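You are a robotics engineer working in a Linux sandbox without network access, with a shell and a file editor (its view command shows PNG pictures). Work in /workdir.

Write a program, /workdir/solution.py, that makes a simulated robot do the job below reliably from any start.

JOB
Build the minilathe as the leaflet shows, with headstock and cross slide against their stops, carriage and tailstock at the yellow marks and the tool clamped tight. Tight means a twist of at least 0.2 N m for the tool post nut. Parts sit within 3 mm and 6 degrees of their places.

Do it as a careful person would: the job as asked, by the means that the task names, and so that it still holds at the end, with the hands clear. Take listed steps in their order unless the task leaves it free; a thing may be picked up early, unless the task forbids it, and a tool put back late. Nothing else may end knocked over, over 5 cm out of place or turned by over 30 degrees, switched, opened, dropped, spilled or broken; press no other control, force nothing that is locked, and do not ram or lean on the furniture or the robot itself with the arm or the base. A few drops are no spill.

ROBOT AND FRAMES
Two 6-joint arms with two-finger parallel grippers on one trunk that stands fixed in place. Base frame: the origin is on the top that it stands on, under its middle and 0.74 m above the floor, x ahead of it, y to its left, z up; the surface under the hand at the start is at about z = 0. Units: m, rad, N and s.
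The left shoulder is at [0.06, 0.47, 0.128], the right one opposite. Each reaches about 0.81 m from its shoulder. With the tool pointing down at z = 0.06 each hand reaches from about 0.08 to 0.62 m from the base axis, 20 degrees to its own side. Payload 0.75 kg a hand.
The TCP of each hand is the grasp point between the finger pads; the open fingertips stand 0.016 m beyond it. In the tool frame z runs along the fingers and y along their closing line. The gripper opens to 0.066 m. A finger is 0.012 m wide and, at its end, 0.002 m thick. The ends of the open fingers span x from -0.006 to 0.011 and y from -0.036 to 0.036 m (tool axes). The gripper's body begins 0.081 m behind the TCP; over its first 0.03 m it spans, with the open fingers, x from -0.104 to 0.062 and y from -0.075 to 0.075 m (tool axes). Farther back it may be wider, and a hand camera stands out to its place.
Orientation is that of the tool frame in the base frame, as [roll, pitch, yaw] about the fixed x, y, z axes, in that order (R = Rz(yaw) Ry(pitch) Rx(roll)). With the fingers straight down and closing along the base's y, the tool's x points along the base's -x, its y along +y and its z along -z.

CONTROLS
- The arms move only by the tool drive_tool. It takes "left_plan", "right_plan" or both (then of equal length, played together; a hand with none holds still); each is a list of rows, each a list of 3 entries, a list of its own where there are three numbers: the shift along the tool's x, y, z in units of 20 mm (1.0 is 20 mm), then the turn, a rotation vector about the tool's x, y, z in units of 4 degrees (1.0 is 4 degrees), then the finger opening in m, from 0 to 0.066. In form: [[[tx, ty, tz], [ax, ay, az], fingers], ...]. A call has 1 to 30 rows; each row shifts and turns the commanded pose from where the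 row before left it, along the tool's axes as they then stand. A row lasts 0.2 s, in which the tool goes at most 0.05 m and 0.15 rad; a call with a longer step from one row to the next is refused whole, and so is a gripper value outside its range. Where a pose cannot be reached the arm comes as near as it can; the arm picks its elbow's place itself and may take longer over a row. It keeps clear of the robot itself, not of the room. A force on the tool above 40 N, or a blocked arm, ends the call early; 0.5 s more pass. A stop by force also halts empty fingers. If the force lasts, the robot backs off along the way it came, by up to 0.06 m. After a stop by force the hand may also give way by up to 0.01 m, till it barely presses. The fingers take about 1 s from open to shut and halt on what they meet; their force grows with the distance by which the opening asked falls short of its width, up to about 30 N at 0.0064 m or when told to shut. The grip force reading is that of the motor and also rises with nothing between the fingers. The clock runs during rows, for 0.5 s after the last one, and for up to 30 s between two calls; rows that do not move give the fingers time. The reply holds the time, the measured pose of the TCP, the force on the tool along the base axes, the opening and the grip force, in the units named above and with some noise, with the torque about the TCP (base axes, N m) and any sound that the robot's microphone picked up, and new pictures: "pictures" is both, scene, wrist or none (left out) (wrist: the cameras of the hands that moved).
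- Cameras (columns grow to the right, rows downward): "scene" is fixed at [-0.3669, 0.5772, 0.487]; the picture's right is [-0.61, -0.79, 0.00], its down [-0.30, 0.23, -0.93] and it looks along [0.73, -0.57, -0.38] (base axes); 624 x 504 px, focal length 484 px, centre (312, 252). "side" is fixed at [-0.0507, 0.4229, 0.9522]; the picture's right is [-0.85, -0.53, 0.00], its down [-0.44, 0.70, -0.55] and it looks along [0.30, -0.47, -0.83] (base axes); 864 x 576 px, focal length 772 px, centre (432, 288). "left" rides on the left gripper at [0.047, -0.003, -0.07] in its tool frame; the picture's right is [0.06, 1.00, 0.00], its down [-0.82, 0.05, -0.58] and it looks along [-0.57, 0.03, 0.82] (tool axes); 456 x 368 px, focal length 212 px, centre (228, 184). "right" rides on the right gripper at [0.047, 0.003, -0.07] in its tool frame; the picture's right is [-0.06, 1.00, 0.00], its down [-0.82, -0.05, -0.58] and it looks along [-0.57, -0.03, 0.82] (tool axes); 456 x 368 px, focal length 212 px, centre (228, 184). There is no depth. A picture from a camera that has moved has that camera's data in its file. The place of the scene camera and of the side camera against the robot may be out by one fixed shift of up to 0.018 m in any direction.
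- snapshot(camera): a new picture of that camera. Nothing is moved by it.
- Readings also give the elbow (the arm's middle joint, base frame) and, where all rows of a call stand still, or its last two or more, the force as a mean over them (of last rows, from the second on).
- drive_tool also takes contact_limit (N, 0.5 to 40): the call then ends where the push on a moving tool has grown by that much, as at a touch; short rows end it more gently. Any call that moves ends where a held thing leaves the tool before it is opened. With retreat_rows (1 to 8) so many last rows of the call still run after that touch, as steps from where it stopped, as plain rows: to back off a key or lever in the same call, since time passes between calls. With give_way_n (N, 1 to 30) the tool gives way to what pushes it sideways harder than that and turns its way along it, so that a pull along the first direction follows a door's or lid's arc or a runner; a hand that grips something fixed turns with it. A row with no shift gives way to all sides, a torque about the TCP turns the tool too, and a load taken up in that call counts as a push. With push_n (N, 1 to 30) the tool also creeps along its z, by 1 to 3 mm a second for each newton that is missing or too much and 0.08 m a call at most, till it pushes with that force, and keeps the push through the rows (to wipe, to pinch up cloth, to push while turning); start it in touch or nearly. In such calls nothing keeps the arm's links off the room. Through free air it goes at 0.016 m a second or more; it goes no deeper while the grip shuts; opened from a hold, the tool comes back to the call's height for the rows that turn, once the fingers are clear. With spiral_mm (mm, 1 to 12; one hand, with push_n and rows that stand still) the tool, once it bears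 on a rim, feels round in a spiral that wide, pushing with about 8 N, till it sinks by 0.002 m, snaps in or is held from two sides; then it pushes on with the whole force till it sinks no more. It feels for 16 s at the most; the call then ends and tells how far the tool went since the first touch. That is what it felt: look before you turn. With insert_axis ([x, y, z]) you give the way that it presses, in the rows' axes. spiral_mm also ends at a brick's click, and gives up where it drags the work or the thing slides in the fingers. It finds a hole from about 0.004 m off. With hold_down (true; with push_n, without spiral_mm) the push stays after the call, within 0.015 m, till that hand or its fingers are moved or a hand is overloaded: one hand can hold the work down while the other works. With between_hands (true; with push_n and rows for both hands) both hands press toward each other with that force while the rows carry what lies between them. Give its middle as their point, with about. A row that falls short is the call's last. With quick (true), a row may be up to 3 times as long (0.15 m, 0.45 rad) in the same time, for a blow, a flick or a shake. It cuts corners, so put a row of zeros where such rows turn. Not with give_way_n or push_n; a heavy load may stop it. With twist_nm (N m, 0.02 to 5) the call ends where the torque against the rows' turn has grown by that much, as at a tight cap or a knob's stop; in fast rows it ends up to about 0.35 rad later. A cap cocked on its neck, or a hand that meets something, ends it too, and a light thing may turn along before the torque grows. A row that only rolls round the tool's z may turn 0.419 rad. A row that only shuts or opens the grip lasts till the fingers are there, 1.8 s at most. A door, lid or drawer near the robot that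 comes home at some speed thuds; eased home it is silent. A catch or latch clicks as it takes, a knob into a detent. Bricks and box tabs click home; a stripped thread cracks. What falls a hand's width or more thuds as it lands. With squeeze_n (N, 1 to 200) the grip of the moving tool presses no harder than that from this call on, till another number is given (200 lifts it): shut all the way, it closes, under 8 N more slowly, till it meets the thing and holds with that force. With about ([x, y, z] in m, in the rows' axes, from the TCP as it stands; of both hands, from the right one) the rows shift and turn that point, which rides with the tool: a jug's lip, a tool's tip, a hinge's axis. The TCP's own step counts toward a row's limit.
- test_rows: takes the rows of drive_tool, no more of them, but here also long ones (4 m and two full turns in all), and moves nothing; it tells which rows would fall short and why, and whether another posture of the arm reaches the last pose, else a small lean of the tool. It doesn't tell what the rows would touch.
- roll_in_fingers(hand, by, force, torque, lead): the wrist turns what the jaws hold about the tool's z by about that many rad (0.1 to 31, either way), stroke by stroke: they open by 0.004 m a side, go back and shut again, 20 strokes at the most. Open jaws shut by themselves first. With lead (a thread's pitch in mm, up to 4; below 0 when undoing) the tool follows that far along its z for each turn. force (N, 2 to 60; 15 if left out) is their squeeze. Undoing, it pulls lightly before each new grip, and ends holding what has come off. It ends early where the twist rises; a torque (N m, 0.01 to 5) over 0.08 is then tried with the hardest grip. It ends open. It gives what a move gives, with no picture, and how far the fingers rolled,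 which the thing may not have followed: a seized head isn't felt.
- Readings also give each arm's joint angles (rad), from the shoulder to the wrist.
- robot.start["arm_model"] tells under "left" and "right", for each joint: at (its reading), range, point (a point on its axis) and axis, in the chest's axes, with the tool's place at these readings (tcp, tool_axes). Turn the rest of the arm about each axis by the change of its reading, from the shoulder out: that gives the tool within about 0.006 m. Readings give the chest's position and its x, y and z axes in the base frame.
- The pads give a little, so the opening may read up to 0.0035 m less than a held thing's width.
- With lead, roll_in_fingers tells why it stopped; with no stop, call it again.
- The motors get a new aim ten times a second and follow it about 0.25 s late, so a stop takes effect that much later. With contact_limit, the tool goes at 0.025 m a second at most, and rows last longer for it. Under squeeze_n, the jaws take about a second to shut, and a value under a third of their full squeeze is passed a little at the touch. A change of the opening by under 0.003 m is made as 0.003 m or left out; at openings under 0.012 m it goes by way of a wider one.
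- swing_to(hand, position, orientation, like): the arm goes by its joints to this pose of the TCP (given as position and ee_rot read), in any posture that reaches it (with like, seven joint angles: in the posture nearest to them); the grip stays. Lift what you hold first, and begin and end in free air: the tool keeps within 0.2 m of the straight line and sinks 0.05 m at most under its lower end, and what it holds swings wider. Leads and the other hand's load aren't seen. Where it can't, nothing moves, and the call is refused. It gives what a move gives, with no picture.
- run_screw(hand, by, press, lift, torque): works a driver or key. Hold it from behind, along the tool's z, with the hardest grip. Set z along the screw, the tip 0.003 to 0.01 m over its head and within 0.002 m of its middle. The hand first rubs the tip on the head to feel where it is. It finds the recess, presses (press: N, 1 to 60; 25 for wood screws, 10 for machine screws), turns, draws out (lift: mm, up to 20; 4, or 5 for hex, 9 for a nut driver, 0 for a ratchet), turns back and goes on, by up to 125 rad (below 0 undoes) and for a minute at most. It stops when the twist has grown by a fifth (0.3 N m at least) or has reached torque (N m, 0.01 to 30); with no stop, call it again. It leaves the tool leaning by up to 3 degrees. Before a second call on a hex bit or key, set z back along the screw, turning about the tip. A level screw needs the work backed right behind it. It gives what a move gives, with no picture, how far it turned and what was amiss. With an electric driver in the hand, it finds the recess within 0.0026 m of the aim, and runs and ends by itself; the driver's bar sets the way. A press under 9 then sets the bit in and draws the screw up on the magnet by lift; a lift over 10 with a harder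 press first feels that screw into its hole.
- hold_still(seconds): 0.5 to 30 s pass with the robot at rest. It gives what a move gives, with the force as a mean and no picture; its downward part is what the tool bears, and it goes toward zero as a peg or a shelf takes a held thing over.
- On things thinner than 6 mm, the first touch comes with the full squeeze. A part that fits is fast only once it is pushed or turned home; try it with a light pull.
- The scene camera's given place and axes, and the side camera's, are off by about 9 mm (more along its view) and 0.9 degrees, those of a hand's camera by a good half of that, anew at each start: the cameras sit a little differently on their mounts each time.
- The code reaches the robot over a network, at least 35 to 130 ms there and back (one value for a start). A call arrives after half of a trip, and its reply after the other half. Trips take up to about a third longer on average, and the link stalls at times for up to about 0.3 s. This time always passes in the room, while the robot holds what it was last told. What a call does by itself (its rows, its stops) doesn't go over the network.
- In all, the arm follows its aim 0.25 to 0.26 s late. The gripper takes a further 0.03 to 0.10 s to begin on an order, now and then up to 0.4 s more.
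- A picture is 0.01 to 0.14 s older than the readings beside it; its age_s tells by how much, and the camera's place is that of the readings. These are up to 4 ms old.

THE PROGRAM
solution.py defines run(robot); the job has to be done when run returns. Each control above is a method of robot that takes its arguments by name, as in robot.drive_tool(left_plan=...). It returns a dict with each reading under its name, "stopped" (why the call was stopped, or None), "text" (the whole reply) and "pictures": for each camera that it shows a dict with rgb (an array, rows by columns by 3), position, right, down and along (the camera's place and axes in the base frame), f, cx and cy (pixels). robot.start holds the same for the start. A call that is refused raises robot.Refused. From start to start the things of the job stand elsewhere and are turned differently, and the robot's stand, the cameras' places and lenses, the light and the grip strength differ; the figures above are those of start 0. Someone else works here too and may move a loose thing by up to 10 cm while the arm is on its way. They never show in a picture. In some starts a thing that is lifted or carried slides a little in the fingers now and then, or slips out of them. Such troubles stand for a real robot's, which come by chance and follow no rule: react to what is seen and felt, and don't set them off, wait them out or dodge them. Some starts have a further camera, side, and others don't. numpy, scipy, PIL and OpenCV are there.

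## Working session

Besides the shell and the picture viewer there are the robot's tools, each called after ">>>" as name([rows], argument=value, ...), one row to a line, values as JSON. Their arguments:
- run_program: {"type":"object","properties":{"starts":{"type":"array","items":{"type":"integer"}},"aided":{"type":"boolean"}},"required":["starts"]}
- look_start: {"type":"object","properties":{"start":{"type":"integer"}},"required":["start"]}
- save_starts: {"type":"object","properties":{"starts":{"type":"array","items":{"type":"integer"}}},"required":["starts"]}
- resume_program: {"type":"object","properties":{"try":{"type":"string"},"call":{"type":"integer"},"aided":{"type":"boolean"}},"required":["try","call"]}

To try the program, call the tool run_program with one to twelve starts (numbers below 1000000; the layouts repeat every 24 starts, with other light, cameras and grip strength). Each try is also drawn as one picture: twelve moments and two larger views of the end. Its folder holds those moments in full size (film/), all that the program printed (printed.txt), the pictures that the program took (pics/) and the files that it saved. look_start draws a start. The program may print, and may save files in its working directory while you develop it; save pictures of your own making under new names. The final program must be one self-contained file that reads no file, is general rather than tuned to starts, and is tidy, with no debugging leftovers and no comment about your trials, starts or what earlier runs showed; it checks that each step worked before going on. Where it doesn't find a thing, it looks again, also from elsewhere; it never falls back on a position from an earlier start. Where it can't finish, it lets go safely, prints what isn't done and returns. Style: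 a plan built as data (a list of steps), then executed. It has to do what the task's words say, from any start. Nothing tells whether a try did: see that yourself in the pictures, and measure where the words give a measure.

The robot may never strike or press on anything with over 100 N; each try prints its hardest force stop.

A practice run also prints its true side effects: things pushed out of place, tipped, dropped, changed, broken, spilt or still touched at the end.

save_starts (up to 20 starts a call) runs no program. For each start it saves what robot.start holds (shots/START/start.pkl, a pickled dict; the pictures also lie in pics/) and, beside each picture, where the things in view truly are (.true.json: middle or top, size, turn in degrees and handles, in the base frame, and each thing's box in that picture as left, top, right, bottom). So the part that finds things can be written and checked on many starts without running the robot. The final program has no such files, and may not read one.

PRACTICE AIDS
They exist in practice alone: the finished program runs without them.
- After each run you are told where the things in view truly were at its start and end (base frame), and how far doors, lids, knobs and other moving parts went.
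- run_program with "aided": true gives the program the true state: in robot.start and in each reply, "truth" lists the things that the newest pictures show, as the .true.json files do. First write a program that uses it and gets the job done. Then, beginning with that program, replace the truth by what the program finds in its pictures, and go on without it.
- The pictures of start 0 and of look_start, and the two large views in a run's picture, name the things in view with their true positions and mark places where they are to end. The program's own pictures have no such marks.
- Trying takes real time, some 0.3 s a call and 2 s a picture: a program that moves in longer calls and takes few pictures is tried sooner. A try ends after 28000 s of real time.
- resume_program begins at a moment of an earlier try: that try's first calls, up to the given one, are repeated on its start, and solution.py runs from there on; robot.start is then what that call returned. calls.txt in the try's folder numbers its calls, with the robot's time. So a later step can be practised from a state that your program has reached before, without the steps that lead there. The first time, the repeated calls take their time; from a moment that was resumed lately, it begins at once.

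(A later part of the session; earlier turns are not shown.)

```bash
cd /workdir; ls; wc -l src/*.py; cat build.py; cat devrun.py
```

```text
ba.py
ba0.pkl
ba1.pkl
body.py
both.sh
build.py
cal0.py
crops.py
devlib.py
devrun.py
dm.py
dv.py
e1.py
e2.py
e3.py
e4.py
e5.py
ed.py
exlib.py
exp1.py
exp10.py
exp11.py
exp2.py
exp3.py
exp4.py
exp5.py
exp6.py
exp7.py
exp8.py
exp9.py
log0.pkl
log1.pkl
lv.py
mont.py
nv.sh
old
pics
probe.py
probe2.py
resume.txt
runs
shots
sm.py
solution.py
src
start0
t1.py
t10.py
t11.py
t12.py
t13.py
t14.py
t15.py
t16.py
t17.py
t18.py
t19.py
t2.py
t20.py
t21.py
t22.py
t23.py
t24.py
t25.py
t26.py
t27.py
t28.py
t29.py
t3.py
t30.py
t31.py
t32.py
t33.py
t34.py
t35.py
t36.py
t37.py
t38.py
t39.py
t4.py
t40.py
t41.py
t42.py
t43.py
t44.py
t5.py
t50.py
t51.py
t52.py
t53.py
t54.py
t55.py
t6.py
t60.py
t61.py
t62.py
t63.py
t64.py
t65.py
t7.py
t70.py
t71.py
t72.py
t73.py
t74.py
t8.py
t9.py
tr.py
v
xo.py
   232 src/a_geo.py
   153 src/b_parts.py
   206 src/c_vis.py
   147 src/d_arm.py
   117 src/e_calib.py
   334 src/f_find.py
   130 src/g_world.py
   364 src/h_plan.py
   179 src/i_steps.py
   307 src/j_rig.py
   348 src/k_build.py
   343 src/l_job.py
  2860 total
import sys,re,glob
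# python3 build.py [final] extra.py ... : concatenates src + extras into solution.py; 'final' drops lines ending '# dev'
final='final' in sys.argv
files=sorted(glob.glob('src/[a-z]_*.py'))+[a for a in sys.argv[1:] if a!='final']
out=''.join(l for f in files for l in open(f) if not l.startswith('from src.') and not(final and l.rstrip().endswith('# dev')))
out=re.sub(r'\n{4,}','\n\n\n',out);out=re.sub(r'\n{3,}(    def )',r'\n\n\1',out).rstrip()+'\n'
open('solution.py','w').write(out)

import glob, traceback, os
REAL_LIMIT=3900; EXPLORE_ONLY=False
_note=Rig.note
def _checkpoint(self,step):
    state={k:v for k,v in self.__dict__.items() if k not in('robot','log','parts','corrections','deadline')}
    state['parts']={PLAN.index(s):p for s,p in self.parts.items()}
    class P(pickle.Pickler):
        def persistent_id(self,o):
            if isinstance(o,Shape):
                return next((k for k,v in SHAPES.items() if v is o),None) or {id(ROOM):'ROOM',id(TRUNK):'TRUNK',id(ARM_FOOT):'ARM_FOOT'}[id(o)]
            if isinstance(o,type) and o.__name__ in('Arm','Thing','World','HandPicture'): return 'class '+o.__name__
    with open(f'ck{self.calls}.pkl','wb') as f: P(f).dump(state)
    self.note('STEP',step.part)
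    _save(self)
def _save(self):
    with open('log.pkl','ab') as f:
        for n,e in enumerate(self.log):
            if e: pickle.dump(dict(e,n=n,white={a.name:getattr(a,'white',None) for a in self.arms}),f); self.log[n]=None
Builder.checkpoint=_checkpoint
def load_checkpoint(rig,f):
    class U(pickle.Unpickler):
        def persistent_load(self,k): return SHAPES[k] if k in SHAPES else globals()[k.replace('class ','')]
    state=U(open(f,'rb')).load()
    state['parts']={PLAN[i]:p for i,p in state['parts'].items()}
    rig.__dict__.update(state)
TRUE={'bed':'lathe bed','motor':'motor unit','slide':'cross slide','post':'tool post','ring':'clamp ring','stop':'end stop','tool':'turning tool','centre':'tail centre','guard':'gear guard','gear':'spindle gear','chuck':'lathe chuck','wheel':'handwheel','nut':'tool post nut'}
def _keep(self,seen):
    for t in seen:
        same=[o for o in self.truth if o['name']==t['name']]
        if t['name']=='handwheel':
            same=[o for o in same if not any(o is n for n in seen)] if len(same)>1 else []
        if same:
            o=min(same,key=lambda o:norm(np.subtract(o['centre'],t['centre']))); self.truth=[x for x in self.truth if x is not o]
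        self.truth=self.truth+[t]
Rig.keep_truth=_keep
def verdict(self):
    bed=[t for t in self.truth if t['name']=='lathe bed']
    if not bed: return 'no truth'
    T=shift(*np.array(bed[0]['centre'][:2])*1000)@turn(Z,bed[0]['yaw']); out=[]
    for step,onto,built in rehearsal(T):
        S=onto.T@step.seat; c=apply(S,SHAPES[step.part].centre)
        t=min((t for t in self.truth if t['name']==TRUE.get(step.part,step.part)),key=lambda t:norm(np.array(t['centre'])*1000-c),default=None)
        if t is None: out.append(step.part+':?'); continue
        e=(np.array(t['centre'])*1000-c)@T[:3,:3]; yaw=(t['yaw']-bed[0]['yaw']+180)%360-180
        bad=not SHAPES[step.part].round and ((abs(yaw)>3 and not(step.part=='stop' and abs(yaw)>176)) or t['tilt']>2)
        if norm(e)>1.7 or bad: out.append(f"{step.part}:{e.round(1)}"+(f" y{yaw:.0f} t{t['tilt']}" if bad else ''))
    return ' '.join(out) or 'all within 1.7'
def run(robot):
    import sys
    out=sys.stdout; sys.stdout=sys.stderr=open('notes.txt','w',buffering=1)
    try: run_(robot)
    finally:
        sys.stdout=out; print(open('notes.txt').read().splitlines()[-4][:100])
def run_(robot):
    rig=Builder(robot)
    import signal, resource
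    def _alarm(*a): raise OutOfTime('alarm')
    try: signal.signal(signal.SIGALRM,_alarm); signal.alarm(REAL_LIMIT)
    except ValueError: print('no alarm')
    _send=Rig.send; t0=time.time()
    def send(self,*a,**k):
        if time.time()-t0>REAL_LIMIT: raise OutOfTime('real time')
        return _send(self,*a,**k)
    Rig.send=send
    pickle.dump({k:v for k,v in robot.start.items() if k!='pictures'},open('start.pkl','wb'))
    try:
        if robot.start['time']>1: load_checkpoint(rig,open('/workdir/resume.txt').read().strip())
        else: rig.explore()
        if EXPLORE_ONLY: rig.checkpoint(PLAN[0]); return rig.note('rss',resource.getrusage(0).ru_maxrss//1024,'cpu',time.process_time(),'real',time.time()-t0)
        if not rig.parts: rig.prepare()
        rig.build()
    except Exception: traceback.print_exc()
    try: rig.finish()
    except Exception: traceback.print_exc()
    rig.note('LEFT',[s.part for s in PLAN if not rig.is_done(s)])
    rig.note(rig.report(PLAN))
    rig.note('TRUTH',verdict(rig))
    _save(rig)
    rig.note('cpu',round(time.process_time()),'rss',resource.getrusage(0).ru_maxrss//1024,'real',round(time.time()-t0))
```

```bash
cd /workdir; cat src/l_job.py
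```

```text
from src.k_build import *  # dev


# ---------------------------------------------------------------- the job

# How near its seat a part has to be. Each correction widens that a little, up to a limit.
SLID_WITHIN, SEATED_WITHIN, WIDENING, PLACED_WITHIN, PLACED_ANGLE = 1.2, 1.8, 0.4, 2.4, 4 * DEG
NEARLY, CORRECTIONS, TRIES, MISSED, CONTRADICTED = 9, 4, 20, 20, -10
SETBACKS = Trouble, ArithmeticError, LookupError, ValueError


@contextmanager
def remembered(part, tool):
    """Notes the tool's pose on a part if trouble comes of it, so that the next try is made in another way."""
    try:
        yield
    except Trouble:
        part.failed_tries += (tool,)
        raise


class Builder(Hands):
    """Works through the plan, each time from how things are seen to stand."""

    def __init__(self, robot):
        super().__init__(robot)
        self.parts, self.corrections, self.moved = {}, dict.fromkeys(PLAN, 0), []

    def named(self, name):
        for thing in self.world.things:
            if thing.name == name:
                return thing
        raise Trouble(f"no {name} is to be seen")

    def step_of(self, part):
        return max((step for step in PLAN if step.part == part.name), key=lambda step: self.parts.get(step) is part)

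    def loose(self):
        return [thing for thing in self.world.things if thing.name in PINCHES and not thing.carrier]

    def part_for(self, step):
        """The thing that a step mounts; it's looked for again if it hasn't been found yet."""
        if step not in self.parts:
            free = [thing for thing in self.world.things if thing.name == step.part and thing not in self.parts.values()]
            free = free or self.find([step.part], self.survey(self.arms, RANDOM.uniform(-12, 4)))
            if not free:
                raise Trouble(f"no {step.part} is to be seen")
            self.parts[step] = min(free, key=lambda thing: norm(thing.middle - apply(self.named(step.onto).T, step.seat[:3, 3])))
            if step.has_entered(self.parts[step], self.named(step.onto)):
                self.settle(self.parts[step], self.parts[step].T)
        return self.parts[step]

    def is_mounted(self, step):
        return step in self.parts and isinstance(self.parts[step].carrier, Thing)

    def is_done(self, step):
        if not self.is_mounted(step):
            return False
        part = self.parts[step]
        short, aside, angle = step.errors(part, part.carrier)
        within = min((SLID_WITHIN if step.slides else SEATED_WITHIN) + WIDENING * self.corrections[step], PLACED_WITHIN)
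        return (-(within if step.kind == "mark" else 4) < short < within and norm(aside) < PLACED_WITHIN
                and angle < PLACED_ANGLE and (self.tight or step.kind != "screw"))

    def is_open(self, step):
        """Whether a step isn't done and something can still be done about it."""
        covered = any(other.covers == step.part and self.is_mounted(other) for other in PLAN)
        return not self.is_mounted(step) or not (self.is_done(step) or covered or self.corrections[step] >= CORRECTIONS)

    def is_nearly_done(self, step):
        return self.is_mounted(step) and abs(step.errors(self.parts[step], self.parts[step].carrier)[0]) < NEARLY

    def riding_steps(self, step):
        """The steps whose parts a step's part carries."""
        return [other for other in PLAN if other in self.parts and self.parts.get(step) in self.parts[other].chain[1:]]

    def gauge(self, part, pictures):
        """Puts a mounted part where along its way pictures bear it out best. Returns whether they don't speak against it."""
        step, onto = mounting(part), part.carrier
        shorts = np.round(step.errors(part, onto)[0] / 2) * 2 + np.arange(-22, 23, 2)
        shorts = shorts[((shorts >= 0) | (step.kind == "mark")) & (shorts < step.depth)]
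        return self.measure(part, [step.pose_at(part, onto, short) for short in shorts], pictures) > CONTRADICTED

    def inspect(self, steps, spots, distance):
        """Measures afresh, in views of some spots, how far some steps' parts are from their seats."""
        self.tag = "inspect"  # dev
        before = self.report(steps)  # dev
        parts = [self.parts[step] for step in steps]
        for step, part in zip(steps, parts):
            self.world.put(part, step.pose_at(part, part.carrier, step.errors(part, part.carrier)[0]), step.play, part.carrier)
        pictures = [picture for spot in spots for picture in self.views(spot, distance, 2)]
        amiss = [part for part in parts if not self.gauge(part, pictures)]
        self.note("  inspected", len(pictures), before, "\n             ->", self.report(steps), [t.name for t in amiss])  # dev
        if amiss:
            raise Lost(*amiss)

    def report(self, steps):  # dev
        return " ".join("%s %.1f/%.1f/%.1f" % (s.part[:5], e[0], norm(e[1]), e[2] / DEG) for s in steps if self.is_mounted(s) for e in [s.errors(self.parts[s], self.parts[s].carrier)])  # dev

    def refit(self, thing, pictures):
        """Looks in pictures for a thing, and for what carries it, near their poses. Returns whether it's seen there."""
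        if mounting(thing):
            return [self.gauge(link, pictures) for link in reversed(thing.chain[:-1])][-1]
        for picture in pictures:
            self.world.follow(picture, thing, 3, is_possible)
        if thing.name in PINCHES and len(pictures) > 2:
            turned, lead = other_way_round(thing, pictures, self.obstacles(thing))
            self.note("  way round", round(lead, 1))  # dev
            if lead > 2 * TELLTALE:
                self.world.put(thing, turned, LYING)
        borne = length = 0
        for picture in pictures:
            self.see(picture)
            borne, length = borne - self.doubt(thing), length + self.support.get(thing, (0, 0))[1]
        self.note("  refit", thing.name, round(borne), round(length))  # dev
        return borne > 0 and length > 30

    def find_again(self, thing):
        """Looks for a lost thing where it was, then round about, then on the whole table; it's kept clear of meanwhile."""
        spot, riders = thing.middle, [other for other in self.world.things if thing in other.chain]
        self.tag = "find " + thing.name  # dev
        thing.missed = LOST
        pictures = self.views(spot, 40 + min(thing.shape.radius, 90), 3)
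        for rider in riders:
            rider.missed = 0
        if self.refit(thing, pictures):
            return None if thing.carrier else self.settle(thing, thing.T)
        for rider in riders:
            rider.missed = LOST
        if thing.name in FIXTURES:
            search = Search(self.survey(self.arms), self.sighted())
            found = [find_fixture(search, thing.name, *(spot[:2, None] + (-140, 140)), 180).thing]
        else:
            pictures += self.views(spot, 190, 4)
            found = (pictures and self.find([thing.name], pictures, spot)
                     or self.find([thing.name], self.survey(self.arms, RANDOM.uniform(-12, 4))))
        if not found:
            raise Trouble(f"no {thing.name} is to be seen")
        self.world.things = [other for other in self.world.things if other not in found]
        self.settle(thing, found[0].T)
        for rider in riders:
            rider.missed = 0

    def settle(self, thing, T):
        """Enters a thing that has been found, as mounted if it's seen to be."""
        self.world.put(thing, T, LEVEL if thing.name in FIXTURES else LYING)
        self.parts = {step: part for step, part in self.parts.items() if part is not thing}
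        for step, onto in product(PLAN, self.world.things):
            if (step.part, step.onto) == (thing.name, onto.name) and step.has_entered(thing, onto):
                self.world.put(thing, T, step.play, onto)
                self.parts[step] = thing

    def places(self, step, part, onto):
        """Where a step's part can be taken, and where it's to be brought."""
        if step.has_entered(part, onto):
            return ([Place(part.T[None] @ twin, PICK_GAP, 0, "slot") for twin in symmetries(part.name)],
                    seat_places(step, onto, step.errors(part, onto)[0]))
        return pick_places(part), seat_places(step, onto)

    def choose(self, part, sources, targets):
        """The next move that brings a part toward one of the targets; without one, the part is let go."""
        move = self.plan(part, sources, targets)
        if not move:
            if isinstance(part.carrier, Arm):
                self.free_hand(part.carrier)
            raise Trouble(f"the {part.name} can't be reached")
        self.note(" plan", part.name, move.arm.name, "cost", round(move.cost, 1), move.target.kind, move.target.short, "w", round(move.grip.width), "askew" * bool(move.source.askew), "odd" * bool(move.grip.cost > 1.9), "tilt", *(round(np.degrees(np.arccos(-(p.path[-1] @ move.grip.T)[2, 2]))) for p in (move.source, move.target)))  # dev
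        return move

    def pick_up(self, part, sources, targets):
        move = self.choose(part, sources, targets)
        with remembered(part, move.source.path[-1] @ move.grip.T):
            self.take(move, part)
            if move.source.kind != "slot":
                self.lift(move.arm)

    def set_aside(self, part, avoided):
        """Moves a loose part to a free place well away from the lathe and from some other things."""
        self.note(" ASIDE", part.name)  # dev
        self.moved.append(part)
        targets = rests(part, self.obstacles(part), RESTS[part.name][:1] + [part.T[2, :3]], avoided + [self.named("bed")])
        self.pick_up(part, pick_places(part), targets)
        move = self.choose(part, pick_places(part), targets)
        self.set_down(move.arm, move.target)

    def blocker(self, part, sources, targets):
        """A loose thing that lies in a part's way to its seat, or without which alone the hand would have room."""
        others = [thing for thing in self.loose() if thing is not part]
        for other in in_the_way(others, apply(targets[0].path, part_skin(part.shape)), 5):
            return other
        for places in (sources, targets):
            if not fitting(self.arms, places, grips(part.name), self.obstacles(part)):
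                for other in sorted(others, key=lambda thing: norm(thing.middle - places[0].path[-1, :3, 3]))[:3]:
                    if other not in self.moved and fitting(self.arms, places, grips(part.name), self.obstacles(part, other)):
                        return other
        return None

    def make_room(self):
        """Brings the bed one move nearer to where all seats are in reach, or moves a part that the lathe would hem in.

        Returns whether there was anything to do.
        """
        bed, loose = self.named("bed"), self.loose()
        fixed = self.obstacles(bed, *loose)
        found = not buildable(self.arms, bed.T, fixed) and plan_drag(self.arms, bed, fixed, loose)
        if found:
            move, blockers = found
            self.note(" DRAG", move.arm.name, len(move.target.path), move.target.path[-1][:2], [t.name for t in blockers])  # dev
            swept = [Thing(bed.name, bed.shape, T) for T in move.target.path]
            self.set_aside(blockers[0], swept) if blockers else self.drag(move, bed)
            return True
        for (step, _, built), part in product(rehearsal(bed.T), loose):
            if part.name == step.part:
                sources = [place for place in pick_places(part) if not place.askew]
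                now, then = (fitting(self.arms, sources, grips(part.name), things) for things in (self.obstacles(part), fixed + built))
                if now and not then and self.moved.count(part) < 2:
                    self.set_aside(part, [])
                    return True
        return False

    def advance(self, step):
        """Brings a step's part one move nearer to its seat; a sliding part is put right by a handle on it, if it has one."""
        part = self.part_for(step)
        if self.is_nearly_done(step):
            self.inspect([step], [part.middle], 45 + part.shape.radius)
            if self.is_done(step):
                return
            self.corrections[step] += 1
        step = next((other for other in self.riding_steps(step) if other.handle and step.slides), step)
        part, onto = self.parts[step], self.named(step.onto)
        if not isinstance(part.carrier, Arm):
            other = self.blocker(part, *self.places(step, part, onto))
            if other:
                return self.set_aside(other, [part])
            self.pick_up(part, *self.places(step, part, onto))
        move = self.choose(part, *self.places(step, part, onto))
        with remembered(part, move.target.path[-1] @ move.grip.T):
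            self.set_down(move.arm, move.target) if move.target.kind == "rest" else self.mount(move, step, onto)

    def free_hand(self, arm):
        """Lets go of the held part where it will stay: in its opening if it's far enough in, or else on the table."""
        part = self.held(arm)
        step = self.step_of(part)
        onto = self.named(step.onto)
        if step.has_entered(part, onto, step.hold):
            self.let_go(arm, part.T, step.play, onto)
        else:
            if step.has_entered(part, onto, -LINE_UP):
                self.withdraw(arm, step, onto)
            self.put_away(arm)

    def recover(self):
        """Finds again whatever has slipped in the fingers or out of them, or isn't where it was."""
        for arm in filter(self.held, self.arms):
            part = self.held(arm)
            self.set_fingers(arm, 0)
            if arm.width < 3:
                self.note("  DROPPED", part.name, part.middle)  # dev
                step, arm.load = self.step_of(part), 0
                fall = cast(self.obstacles(), part.middle, -Z[None])[0][0] - 12
                self.world.put(part, moved(part.T, -Z * fall * (not step.has_entered(part, self.named(step.onto)))), LYING)
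                part.missed = LOST
            elif part.missed > MISSED and not self.world.follow(self.picture, part, 3, is_possible):
                part.missed = LOST
                self.free_hand(arm)
                part.missed = LOST
            elif any(thing.missed == LOST for thing in self.obstacles()) or not self.may_go_on(self.step_of(part)):
                self.free_hand(arm)
        for _ in PLAN:
            lost = [thing for thing in self.world.things if thing.missed > MISSED]
            if not lost or any(map(self.held, self.arms)):
                break
            self.note("  MISSED", [(t.name, round(t.missed, 0)) for t in lost])  # dev
            self.find_again(min(lost, key=lambda thing: len(thing.chain)))

    def may_go_on(self, step):
        """Whether a step has its part and all steps before it have theirs mounted."""
        return step in self.parts and all(map(self.is_mounted, PLAN[:PLAN.index(step)]))

    def next_step(self):
        """The step whose part is in a hand, or else the first open one; parts that later steps may shove are put right last."""
        def can_wait(step):
            return step.slides and self.is_nearly_done(step) and bool(self.riding_steps(step))

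        held = [step for step, part in self.parts.items() if isinstance(part.carrier, Arm)]
        return next(iter(held + sorted(filter(self.is_open, PLAN), key=can_wait)), None)

    def prepare(self):
        """Makes room till there's nothing more to do."""
        for _ in range(12):
            try:
                self.recover()
                self.checkpoint(PLAN[0])  # dev
                if not self.make_room():
                    return
            except SETBACKS as error:
                print(f"making room: {error}")
                if not isinstance(error, Trouble): __import__("traceback").print_exc()  # dev

    def build(self):
        """Does the next step again and again, till a last look finds nothing open or one step has taken too many tries."""
        tries, last_look = dict.fromkeys(PLAN + [None], 0), None
        while max(tries.values()) < TRIES:
            step = self.next_step()
            try:
                self.recover()
                step = self.next_step()
                self.checkpoint(step or PLAN[-1])  # dev
                if step:
                    self.advance(step)
                elif last_look == len(self.grips_taken):
                    return
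                else:
                    last_look = len(self.grips_taken)
                    self.inspect(PLAN, apply(self.named("bed").T, [(x, 0, 80) for x in (-100, 0, 105)]), 110)
                tries[step] += 1
            except SETBACKS as error:
                print(f"{step.part if step else 'last look'}: {error}")
                if not isinstance(error, Trouble): __import__("traceback").print_exc()  # dev
                tries[step] += 2

    def finish(self):
        """Lets go of whatever is held and takes the hands clear."""
        self.deadline += TIME_TO_LET_GO
        for arm in self.arms * 2 if self.world else ():
            with suppress(*SETBACKS, OutOfTime):
                if self.held(arm):
                    self.free_hand(arm)
                if norm(arm.q - arm.parked) > 8 * DEG:
                    self.go(arm, arm.parked, look=False)


def run(robot):
    builder = Builder(robot)
    try:
        builder.explore()
        builder.prepare()
        builder.build()
    except (*SETBACKS, OutOfTime) as error:
        print(f"Giving up: {error}")
    builder.finish()
    left = [f"{step.part} on {step.onto}" for step in PLAN if not builder.is_done(step)]
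    print("Not done: " + ", ".join(left) if left else "The lathe is built.")
```

```bash
cd /workdir; cat src/k_build.py
```

```text
from src.j_rig import *  # dev


# ---------------------------------------------------------------- handling parts

HOVER, CAPTURE, BLOCKED, GREATEST_SHOVE, GREATEST_PULL, DRAG_LIFT = 0.4, 0.45, 4.5, 14, 22, 9
WRIST_TURN, WRIST_FRICTION, SNUG, TIGHT, FREE_TURNS = 160 * DEG, 0.06, 0.14, 0.2, 5.6
# The distances from a grip at which the hand stops for a look, and how far off it may be at each.
STAGES = ((STAND_OFF, 4), (20, 3), (6, 2.5), (0, 1))
WIGGLE = np.array([(np.cos(angle), np.sin(angle)) for angle in np.arange(7) * 60 * DEG] + [(0, 0)])
DISC = np.array([spot for spot in 4 * even_points(260) - 2 if norm(spot) < 2])


class Lost(Trouble):
    """Things aren't seen where they should be."""

    def __init__(self, *things):
        super().__init__(f"the {things[0].name} isn't where it was")
        for thing in things:
            thing.missed = LOST


class Hands(Rig):
    """Takes, carries, sets down and mounts parts, by short moves with a look after each."""

    def __init__(self, robot):
        super().__init__(robot)
        self.grips_taken, self.tight = [], False

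    def expect(self, *things):
        """Makes sure that the last picture doesn't speak against some things' poses; a held one may have slid."""
        for thing in things:
            held = isinstance(thing.carrier, Arm)
            if self.doubt(thing, 0.45) > 4 and held and self.world.follow(self.picture, thing, 3, is_possible):
                self.note("  slid", thing.name, self.s(thing))  # dev
                self.see(self.picture)
            if self.doubt(thing, 0.45) > 4:
                self.note("  lost", thing.name, self.s(thing))  # dev
                raise Lost(thing)

    def plan(self, part, sources, targets):
        """The next move that brings a part toward a target, or None. If it's held, its grip or the one meant is kept."""
        arm, holdings = part.carrier, [None]
        if isinstance(arm, Arm):
            holdings = [(arm, Grip(inv(part.T) @ arm.tool(), arm.width)), (arm, self.grips_taken[-1])]
        moves = (plan_move(self.arms, part, sources, targets, self.obstacles(part), self.picture, held) for held in holdings)
        return next(filter(None, moves), None)

    def reach_for(self, arm, part, grip, spare):
        """Goes to where the hand has a part before it, with room for each finger."""
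        self.open_to(arm, grip.width + 2 * spare)
        self.go(arm, arm.solve(part.T @ grip.T @ shift(0, 0, -STAND_OFF)))
        self.expect(part)

    def take(self, move, part):
        """Goes to a part and grips it."""
        arm, source = move.arm, move.source
        self.world.put(part, source.askew.T if source.askew else source.path[-1], part.play, part.carrier)
        aimed = Grip(inv(part.T) @ source.path[-1] @ move.grip.T, move.grip.width)
        self.tag = "take " + part.name  # dev
        self.reach_for(arm, part, aimed, source.gap)
        self.note("  standoff", arm.name, gap(part.T @ aimed.T @ shift(0, 0, -STAND_OFF), arm.tool()) / six(1, 1), self.s(part))  # dev
        self.hand_over(arm, part, move.grip, self.close_in(arm, part, aimed))

    def close_in(self, arm, part, grip, stages=STAGES):
        """Brings the open fingers round a part, stage by stage, and shuts them. Returns their offset from the grip."""
        def offset(back=0):
            return gap(shift(0, 0, -back), inv(part.T @ grip.T) @ arm.tool())

        opening = arm.fingers
        try:
            for (back, within), _ in product(stages, range(3)):
                if norm(offset(back)[:3]) > within:
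                    self.stir(part, 0.1, handled=True)
                    self.shift_to(arm, part.T @ grip.T @ shift(0, 0, -back))
                    self.expect(part)
                if norm(offset(back)[:3]) > within + 3:
                    self.note("  off", back, offset(back) / six(1, 1))  # dev
                    raise Trouble(f"the fingers don't get round the {part.name}")
            self.set_fingers(arm, 0)
            self.note("  gripped", offset() / six(1, 1), self.s(part), "width", round(arm.width, 1), grip.width)  # dev
            if not -3.5 < arm.width - grip.width < 2:
                self.set_fingers(arm, opening)
                raise Lost(part)
        except Trouble:
            self.shift_to(arm, arm.tool() @ shift(0, 0, -STAND_OFF))
            raise
        return offset()

    def hand_over(self, arm, part, grip, offset):
        """Enters a part as held; the fingers have taken up some of their offset from the grip."""
        held = stepped(grip.T, offset * (1, 0, 1, 0, 1, 0))
        self.world.put(part, arm.tool() @ inv(held), play_in_hand(held), arm)
        self.grips_taken.append(grip)

    def drag(self, move, bed):
        """Grips the bed and draws it over the table, easing its weight and pulling the harder the more it lags.

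        The pads creep along it meanwhile, so each picture is searched for how far it has really come.
        """
        arm, pull, length = move.arm, GREATEST_PULL / 2, 4
        self.tag = "drag"  # dev
        self.reach_for(arm, bed, move.grip, PICK_GAP)
        self.close_in(arm, bed, move.grip)
        try:
            for _ in range(3 * len(move.target.path) + 6):
                start = apply(arm.tool(), FINGERTIP)
                at, _, height = apply(inv(bed.T), start)
                lefts = apply(move.target.path, at * X) - apply(bed.T, at * X)
                if norm(lefts[-1]) < 4 or abs(at) > 120 or height > 36:
                    break
                left = lefts[min(norm(lefts).argmin() + 1, len(lefts) - 1)]
                way, length = unit(left), min(norm(left), length)
                grip = moved(move.grip.T, (at, 0, height) - apply(move.grip.T, FINGERTIP))
                self.shift_to(arm, dragged(bed.T, at, length * way) @ grip, look=False, learn=0,
                              push=pull * way + DRAG_LIFT * Z, about=FINGERTIP)
                gain = (apply(arm.tool(), FINGERTIP) - start) * (1, 1, 0)
                self.world.put(bed, dragged(bed.T, at, gain), LEVEL)
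                self.look(arm)
                self.measure(bed, bed.T @ pose(np.outer(np.arange(-16, 17, 2), X)), [self.picture])
                self.note("    drag", length * way, gain, "pull", round(pull, 1), "at", round(at, 1), round(height, 1), "force", self.last["force"], bed.T[:2, 3], round(np.arctan2(bed.T[1, 0], bed.T[0, 0]) / DEG, 1), self.s(bed), round(arm.width, 1))  # dev
                self.expect(bed)
                pull = np.clip(pull + 3 - 4 * min(gain @ way / length, 1.5), 4, GREATEST_PULL)
                length = np.clip(gain @ way + 3, 4, DRAG_STRIDE)
        finally:
            self.drive(arm, [arm.q], look=False, learn=0)
            self.set_fingers(arm, OPEN)
            self.world.loosen(bed, 2)
            self.draw_back(arm, bed)
        self.measure(bed, bed.T @ pose(np.outer(np.arange(-60, 61, 2), X)), self.views(bed.middle, 170, 2))

    def carry(self, arm, T, **options):
        """Moves the held part straight to a nearby pose."""
        part = self.held(arm)
        self.shift_to(arm, T @ inv(arm.eye() @ part.local), **options)
        self.expect(part)

    def lift(self, arm):
        part = self.held(arm)
        start, arm.load, trim = part.T, WEIGHTS.get(part.name, 0.3), arm.trim
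        for height in (LIFT / 3, LIFT):
            self.world.loosen(part, 0.7)
            self.carry(arm, moved(start, height * Z), look=height == LIFT, learn=0.4 * (height == LIFT))
        self.note("  lifted", gap(moved(start, height * Z), part.T) / six(1, 1), self.s(part), "trim", (arm.trim - trim) / DEG)  # dev

    def bring(self, arm, T):
        """Takes the held part round the things to a pose."""
        part = self.held(arm)
        before = part.local  # dev
        self.world.loosen(part, 0.3)
        self.go(arm, arm.solve(T @ inv(arm.eye() @ part.local)))
        self.expect(part)
        self.note("  brought", gap(T, part.T) / six(1, 1), self.s(part), "slip", gap(before, part.local) / six(1, 1))  # dev

    def let_go(self, arm, T, part_play, carrier=None):
        """Releases the held part, which is to stay at a pose, draws the hand back and sees that it has."""
        part, width = self.held(arm), arm.width
        arm.load = 0
        self.drive(arm, [arm.q], look=False, learn=0)
        self.world.put(part, T, part_play, carrier)
        postures = arm.solve(arm.tool() @ pose(np.outer((0, 0.3, 0.6, 1), -STAND_OFF * Z)))
        spares = [spare for spare in (8, 5) if arm_room(arm, postures, min(width + 2 * spare, OPEN), self.obstacles(part)).min() > 2]
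        self.set_fingers(arm, width + 2 * max(spares + [RELEASE_GAP]))
        self.draw_back(arm, part)

    def draw_back(self, arm, part):
        start = arm.tool()
        self.stir(part, 0.6, handled=True)
        for back in (12, STAND_OFF):
            self.shift_to(arm, start @ shift(0, 0, -back), look=back == STAND_OFF)
        self.expect(part)
        self.get_clear(arm)

    def set_down(self, arm, place):
        part, rest = self.held(arm), place.path[-1]
        self.tag = "set down " + part.name  # dev
        self.bring(arm, place.path[0])
        for height in (14, 5):
            self.carry(arm, moved(rest, height * Z))
        for _ in range(4):
            before = part.T[2, 3]
            self.carry(arm, moved(rest, (before - rest[2, 3] - 2.5) * Z), learn=0)
            if part.T[2, 3] > before - 1 or part.T[2, 3] < rest[2, 3] - 2:
                break
        self.note("  down", gap(rest, part.T) / six(1, 1))  # dev
        self.let_go(arm, part.T, LYING)
        self.note("  lies", gap(rest, part.T) / six(1, 1), self.s(part))  # dev

    def put_away(self, arm):
        """Sets the held part down wherever it will lie, as it's held."""
        part = self.held(arm)
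        for ups in (RESTS[part.name], [X, Y, Z, -X, -Y, -Z], [part.T[2, :3]]):
            move = self.plan(part, [Place(part.T[None], 0, kind="slot")], rests(part, self.obstacles(part), ups))
            if move:
                return self.set_down(arm, move.target)
        raise Trouble(f"there's no place for the {part.name}")

    def line_up(self, arm, step, onto):
        """Brings the held part along the step's approach to just before the opening."""
        def stage(short, share):
            return moved(step.pose_at(part, onto, step.depth + short), hover + share * onto.T[:3, :3] @ step.approach)

        part, hover = self.held(arm), HOVER * Z * step.slides
        for _ in range(3):
            if norm(gap(part.T, stage(LINE_UP, 1))[:3]) > (1.3 if step.approach[2] < LIFT else 3.3):
                self.carry(arm, stage(LINE_UP, 1))
                self.note("    top", gap(stage(LINE_UP, 1), part.T) / six(1, 1), self.s(part, onto))  # dev
        for short, share in [(LINE_UP, 0.35), (LINE_UP, 0)] + [(2, 0)] * 3:
            self.stir(onto, 0.1)
            self.carry(arm, stage(short, share))
            self.expect(onto)
            now, aside, angle = step.errors(part, onto)
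            self.note("    line", round(now - step.depth, 1), aside - hover, round(angle / DEG, 1), self.s(part, onto))  # dev
            if norm(gap(part.T, stage(short, share))[:3]) > BLOCKED:
                self.carry(arm, stage(LINE_UP, 1))
                raise Trouble(f"the {part.name} doesn't get before its opening")
            if short < LINE_UP and norm(aside - hover) < 0.7 and angle < 1 * DEG:
                break

    def push_in(self, arm, step, onto, end):
        """Moves the held part along its way till it's a distance short of its seat. Returns whether it got there.

        Each time that it's blocked before the opening, the opening is sought where it's then likeliest to be. Once it's
        in, it steers what it's mounted on back to its place.
        """
        part, stalls, origin = self.held(arm), 0, onto.T
        way = origin[:3, :3] @ step.way
        across = np.linalg.svd(way[None])[2][1:]
        bias = HOVER * Z * step.slides
        guesses, odds = bias + DISC @ across, np.exp(-norm(DISC) / 0.45)
        firm = step.backed and step.kind != "mark" and end == 0
        for _ in range(32):
            short = step.errors(part, onto)[0]
            inside = step.depth - short
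            home = way_home(onto) * (inside > 3 and end < step.depth)
            homing = max(home @ way - (0.4 if firm else 1), 0) * (end == 0)
            left = short - end + homing
            if abs(left) < (6 if end > 20 else 0.4 if firm else 0.7) + 0.7 * min(stalls, 1 if step.backed else 3):
                return True
            if stalls > (3 if inside > 2 else 8) or norm(gap(origin, onto.T)[:3]) > GREATEST_SHOVE:
                break
            longest = 2.5 if stalls else max(1.5 - inside, 1.5) if inside < 2 else min(1 + 2 * inside, 40)
            stride = np.clip(left + 0.8 * firm, -12, longest)
            aim = moved(step.pose_at(part, onto, short - stride), bias + np.clip(across @ home, -2, 2) @ across)
            tool, before = aim @ inv(arm.eye() @ part.local), apply(part.T, step.lead)
            self.stir(onto, 0.3)
            self.world.loosen(part, 0.15)
            if stalls:
                wiggle = 0.7 * WIGGLE @ across - 0.6 * np.outer(np.linspace(stride, 0, len(WIGGLE)), way)
                self.drive(arm, arm.solve(moved(tool, wiggle)), learn=0, about=apply(inv(tool) @ part.T, step.lead),
                           push=way * np.sign(stride) * min(stalls, 4) * step.backed)
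            else:
                self.shift_to(arm, tool, learn=0)
            self.expect(part, onto)
            now, aside, angle = step.errors(part, onto)
            gain = (apply(part.T, step.lead) - before) @ way if (firm or homing) and now < 2 else short - now
            stalls = stalls + 1 if gain / stride < 0.3 and (now < step.depth + 1.5 or abs(stride) > 2.4) else 0
            if now < step.depth - 2:
                bias = 0.6 * bias + 0.4 * aside
            elif stalls:
                odds = odds * (1 - 0.8 * np.exp(-0.5 * (norm(guesses - aside) / CAPTURE) ** 2))
                bias = guesses[(np.exp(-0.5 * (norm(guesses[:, None] - guesses) / CAPTURE) ** 2) @ odds).argmax()]
            self.note("    push", round(stride, 1), "->", round(now, 1), aside, round(angle / DEG, 1), stalls, "bias", bias, "onto", gap(origin, onto.T)[:3], self.s(part, onto))  # dev
        return False

    def withdraw(self, arm, step, onto):
        """Takes the held part back out into free air."""
        self.push_in(arm, step, onto, step.depth + LINE_UP)
        self.carry(arm, moved(self.held(arm).T, onto.T[:3, :3] @ step.approach))

    def mount(self, move, step, onto):
        """Puts the held part onto its seat, or as far toward it as the move goes."""
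        arm, part = move.arm, self.held(move.arm)
        self.tag = "mount " + part.name  # dev
        if not step.has_entered(part, onto):
            self.bring(arm, move.target.path[0])
            self.expect(onto)
            self.line_up(arm, step, onto)
        end = min(step.depth - 2.5, step.errors(part, onto)[0]) if step.kind == "screw" else move.target.short
        if not self.push_in(arm, step, onto, end) and not step.has_entered(part, onto, step.hold):
            self.withdraw(arm, step, onto)
            raise Trouble(f"the {part.name} doesn't go in")
        if step.kind == "screw" and not self.tight:
            self.screw(arm, step, onto)
        if step.handle:
            self.steer_home(arm, onto)
        self.let_go(arm, step.pose_at(part, onto, step.errors(part, onto)[0]), step.play, onto)
        now, aside, angle = step.errors(part, onto)  # dev
        self.note("  released", round(now, 1), aside, round(angle / DEG, 1), self.s(part), "home", way_home(onto))  # dev

    def steer_home(self, arm, onto):
        """By the part that is held on them, draws the parts under it to their places, leading them the more they lag."""
        lead = np.zeros(3)
        for _ in range(4):
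            if norm(way_home(onto)) > 0.9:
                self.stir(onto, 0.5)
                self.carry(arm, moved(self.held(arm).T, way_home(onto) + lead), learn=0)
                lead = np.clip(lead + way_home(onto), -3.5, 3.5)
                self.note("    steered", way_home(onto))  # dev

    def stroke(self, arm, free, snug):
        """Turns the held nut by an angle that is free, then bit by bit till it comes snug, or if it is, till the pads slip.

        The stroke also ends with the wrist's range or the grip. Returns the greatest twist.
        """
        twists, width = [0], arm.width
        with suppress(Trouble):
            for _ in range(9 if snug else 17):
                angle = min(5 * DEG if snug else max(free, 20 * DEG), WRIST_TURN - arm.q[5])
                if angle < 3 * DEG or arm.width < width - 2 or twists[-1] > (2 * TIGHT if snug else SNUG):
                    break
                self.roll(arm, angle, look=False)
                twists, free = twists + [arm.twist], free - angle
                if max(twists) > TIGHT and twists[-1] < max(twists) - 0.12:
                    break
        self.note("   stroke", "snug" * bool(snug), round(arm.q[5] / DEG), np.array(twists[1:]), round(width, 1), round(arm.width, 1))  # dev
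        return max(twists)

    def grip_afresh(self, arm, step, onto, snug):
        """Lets go of the nut, turns the wrist back and grips the nut again: on the wrist's axis, or if snug, mid-pad."""
        nut = self.held(arm)
        grip = min(grips(nut.name), key=lambda grip: grip.T[2, 2] + grip.cost)
        grip = Grip(grip.T @ shift(-PAD_MIDDLE * snug), grip.width)
        self.world.put(nut, step.pose_at(nut, onto, step.errors(nut, onto)[0]), step.play, onto)
        self.set_fingers(arm, grip.width + 3 * PICK_GAP)
        self.stir(nut, 0.6, handled=True)
        self.roll(arm, (min(arm.q[5], WRIST_TURN - 55 * DEG) if snug else -WRIST_TURN) - arm.q[5])
        turned = Thing(nut.name, nut.shape, arm.tool() @ inv(grip.T))
        self.world.put(nut, step.pose_at(turned, onto, step.errors(nut, onto)[0]), step.play, onto)
        self.note("    short", round(step.errors(nut, onto)[0], 1), "hand", gap(nut.T @ grip.T, arm.tool())[:3], "home", way_home(onto)[:2], self.s(nut, onto))  # dev
        self.hand_over(arm, nut, grip, self.close_in(arm, nut, grip, STAGES[-1:]))

    def screw(self, arm, step, onto):
        """Turns the held nut down, stroke by stroke, till the twist shows it tight with something to spare."""
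        arm.load, snug, twists = 0, False, np.zeros(0)
        free = 360 * DEG * min(step.errors(self.held(arm), onto)[0] - 2, FREE_TURNS)
        for _ in range(18):
            self.checkpoint(step)  # dev
            start = arm.q[5]
            twists = np.r_[twists, self.stroke(arm, free, snug)]
            free, snug = free - (arm.q[5] - start), bool(twists[-1] > SNUG or twists.max() > TIGHT)
            net = twists - WRIST_FRICTION
            self.tight = net.max() > TIGHT
            self.grip_afresh(arm, step, onto, snug)
            if net.max() > 1.6 * TIGHT or (net > 1.2 * TIGHT).sum() > 1 or (twists > SNUG).sum() > 5:
                break
            if norm(way_home(onto)) > 4:
                self.steer_home(arm, onto)
```

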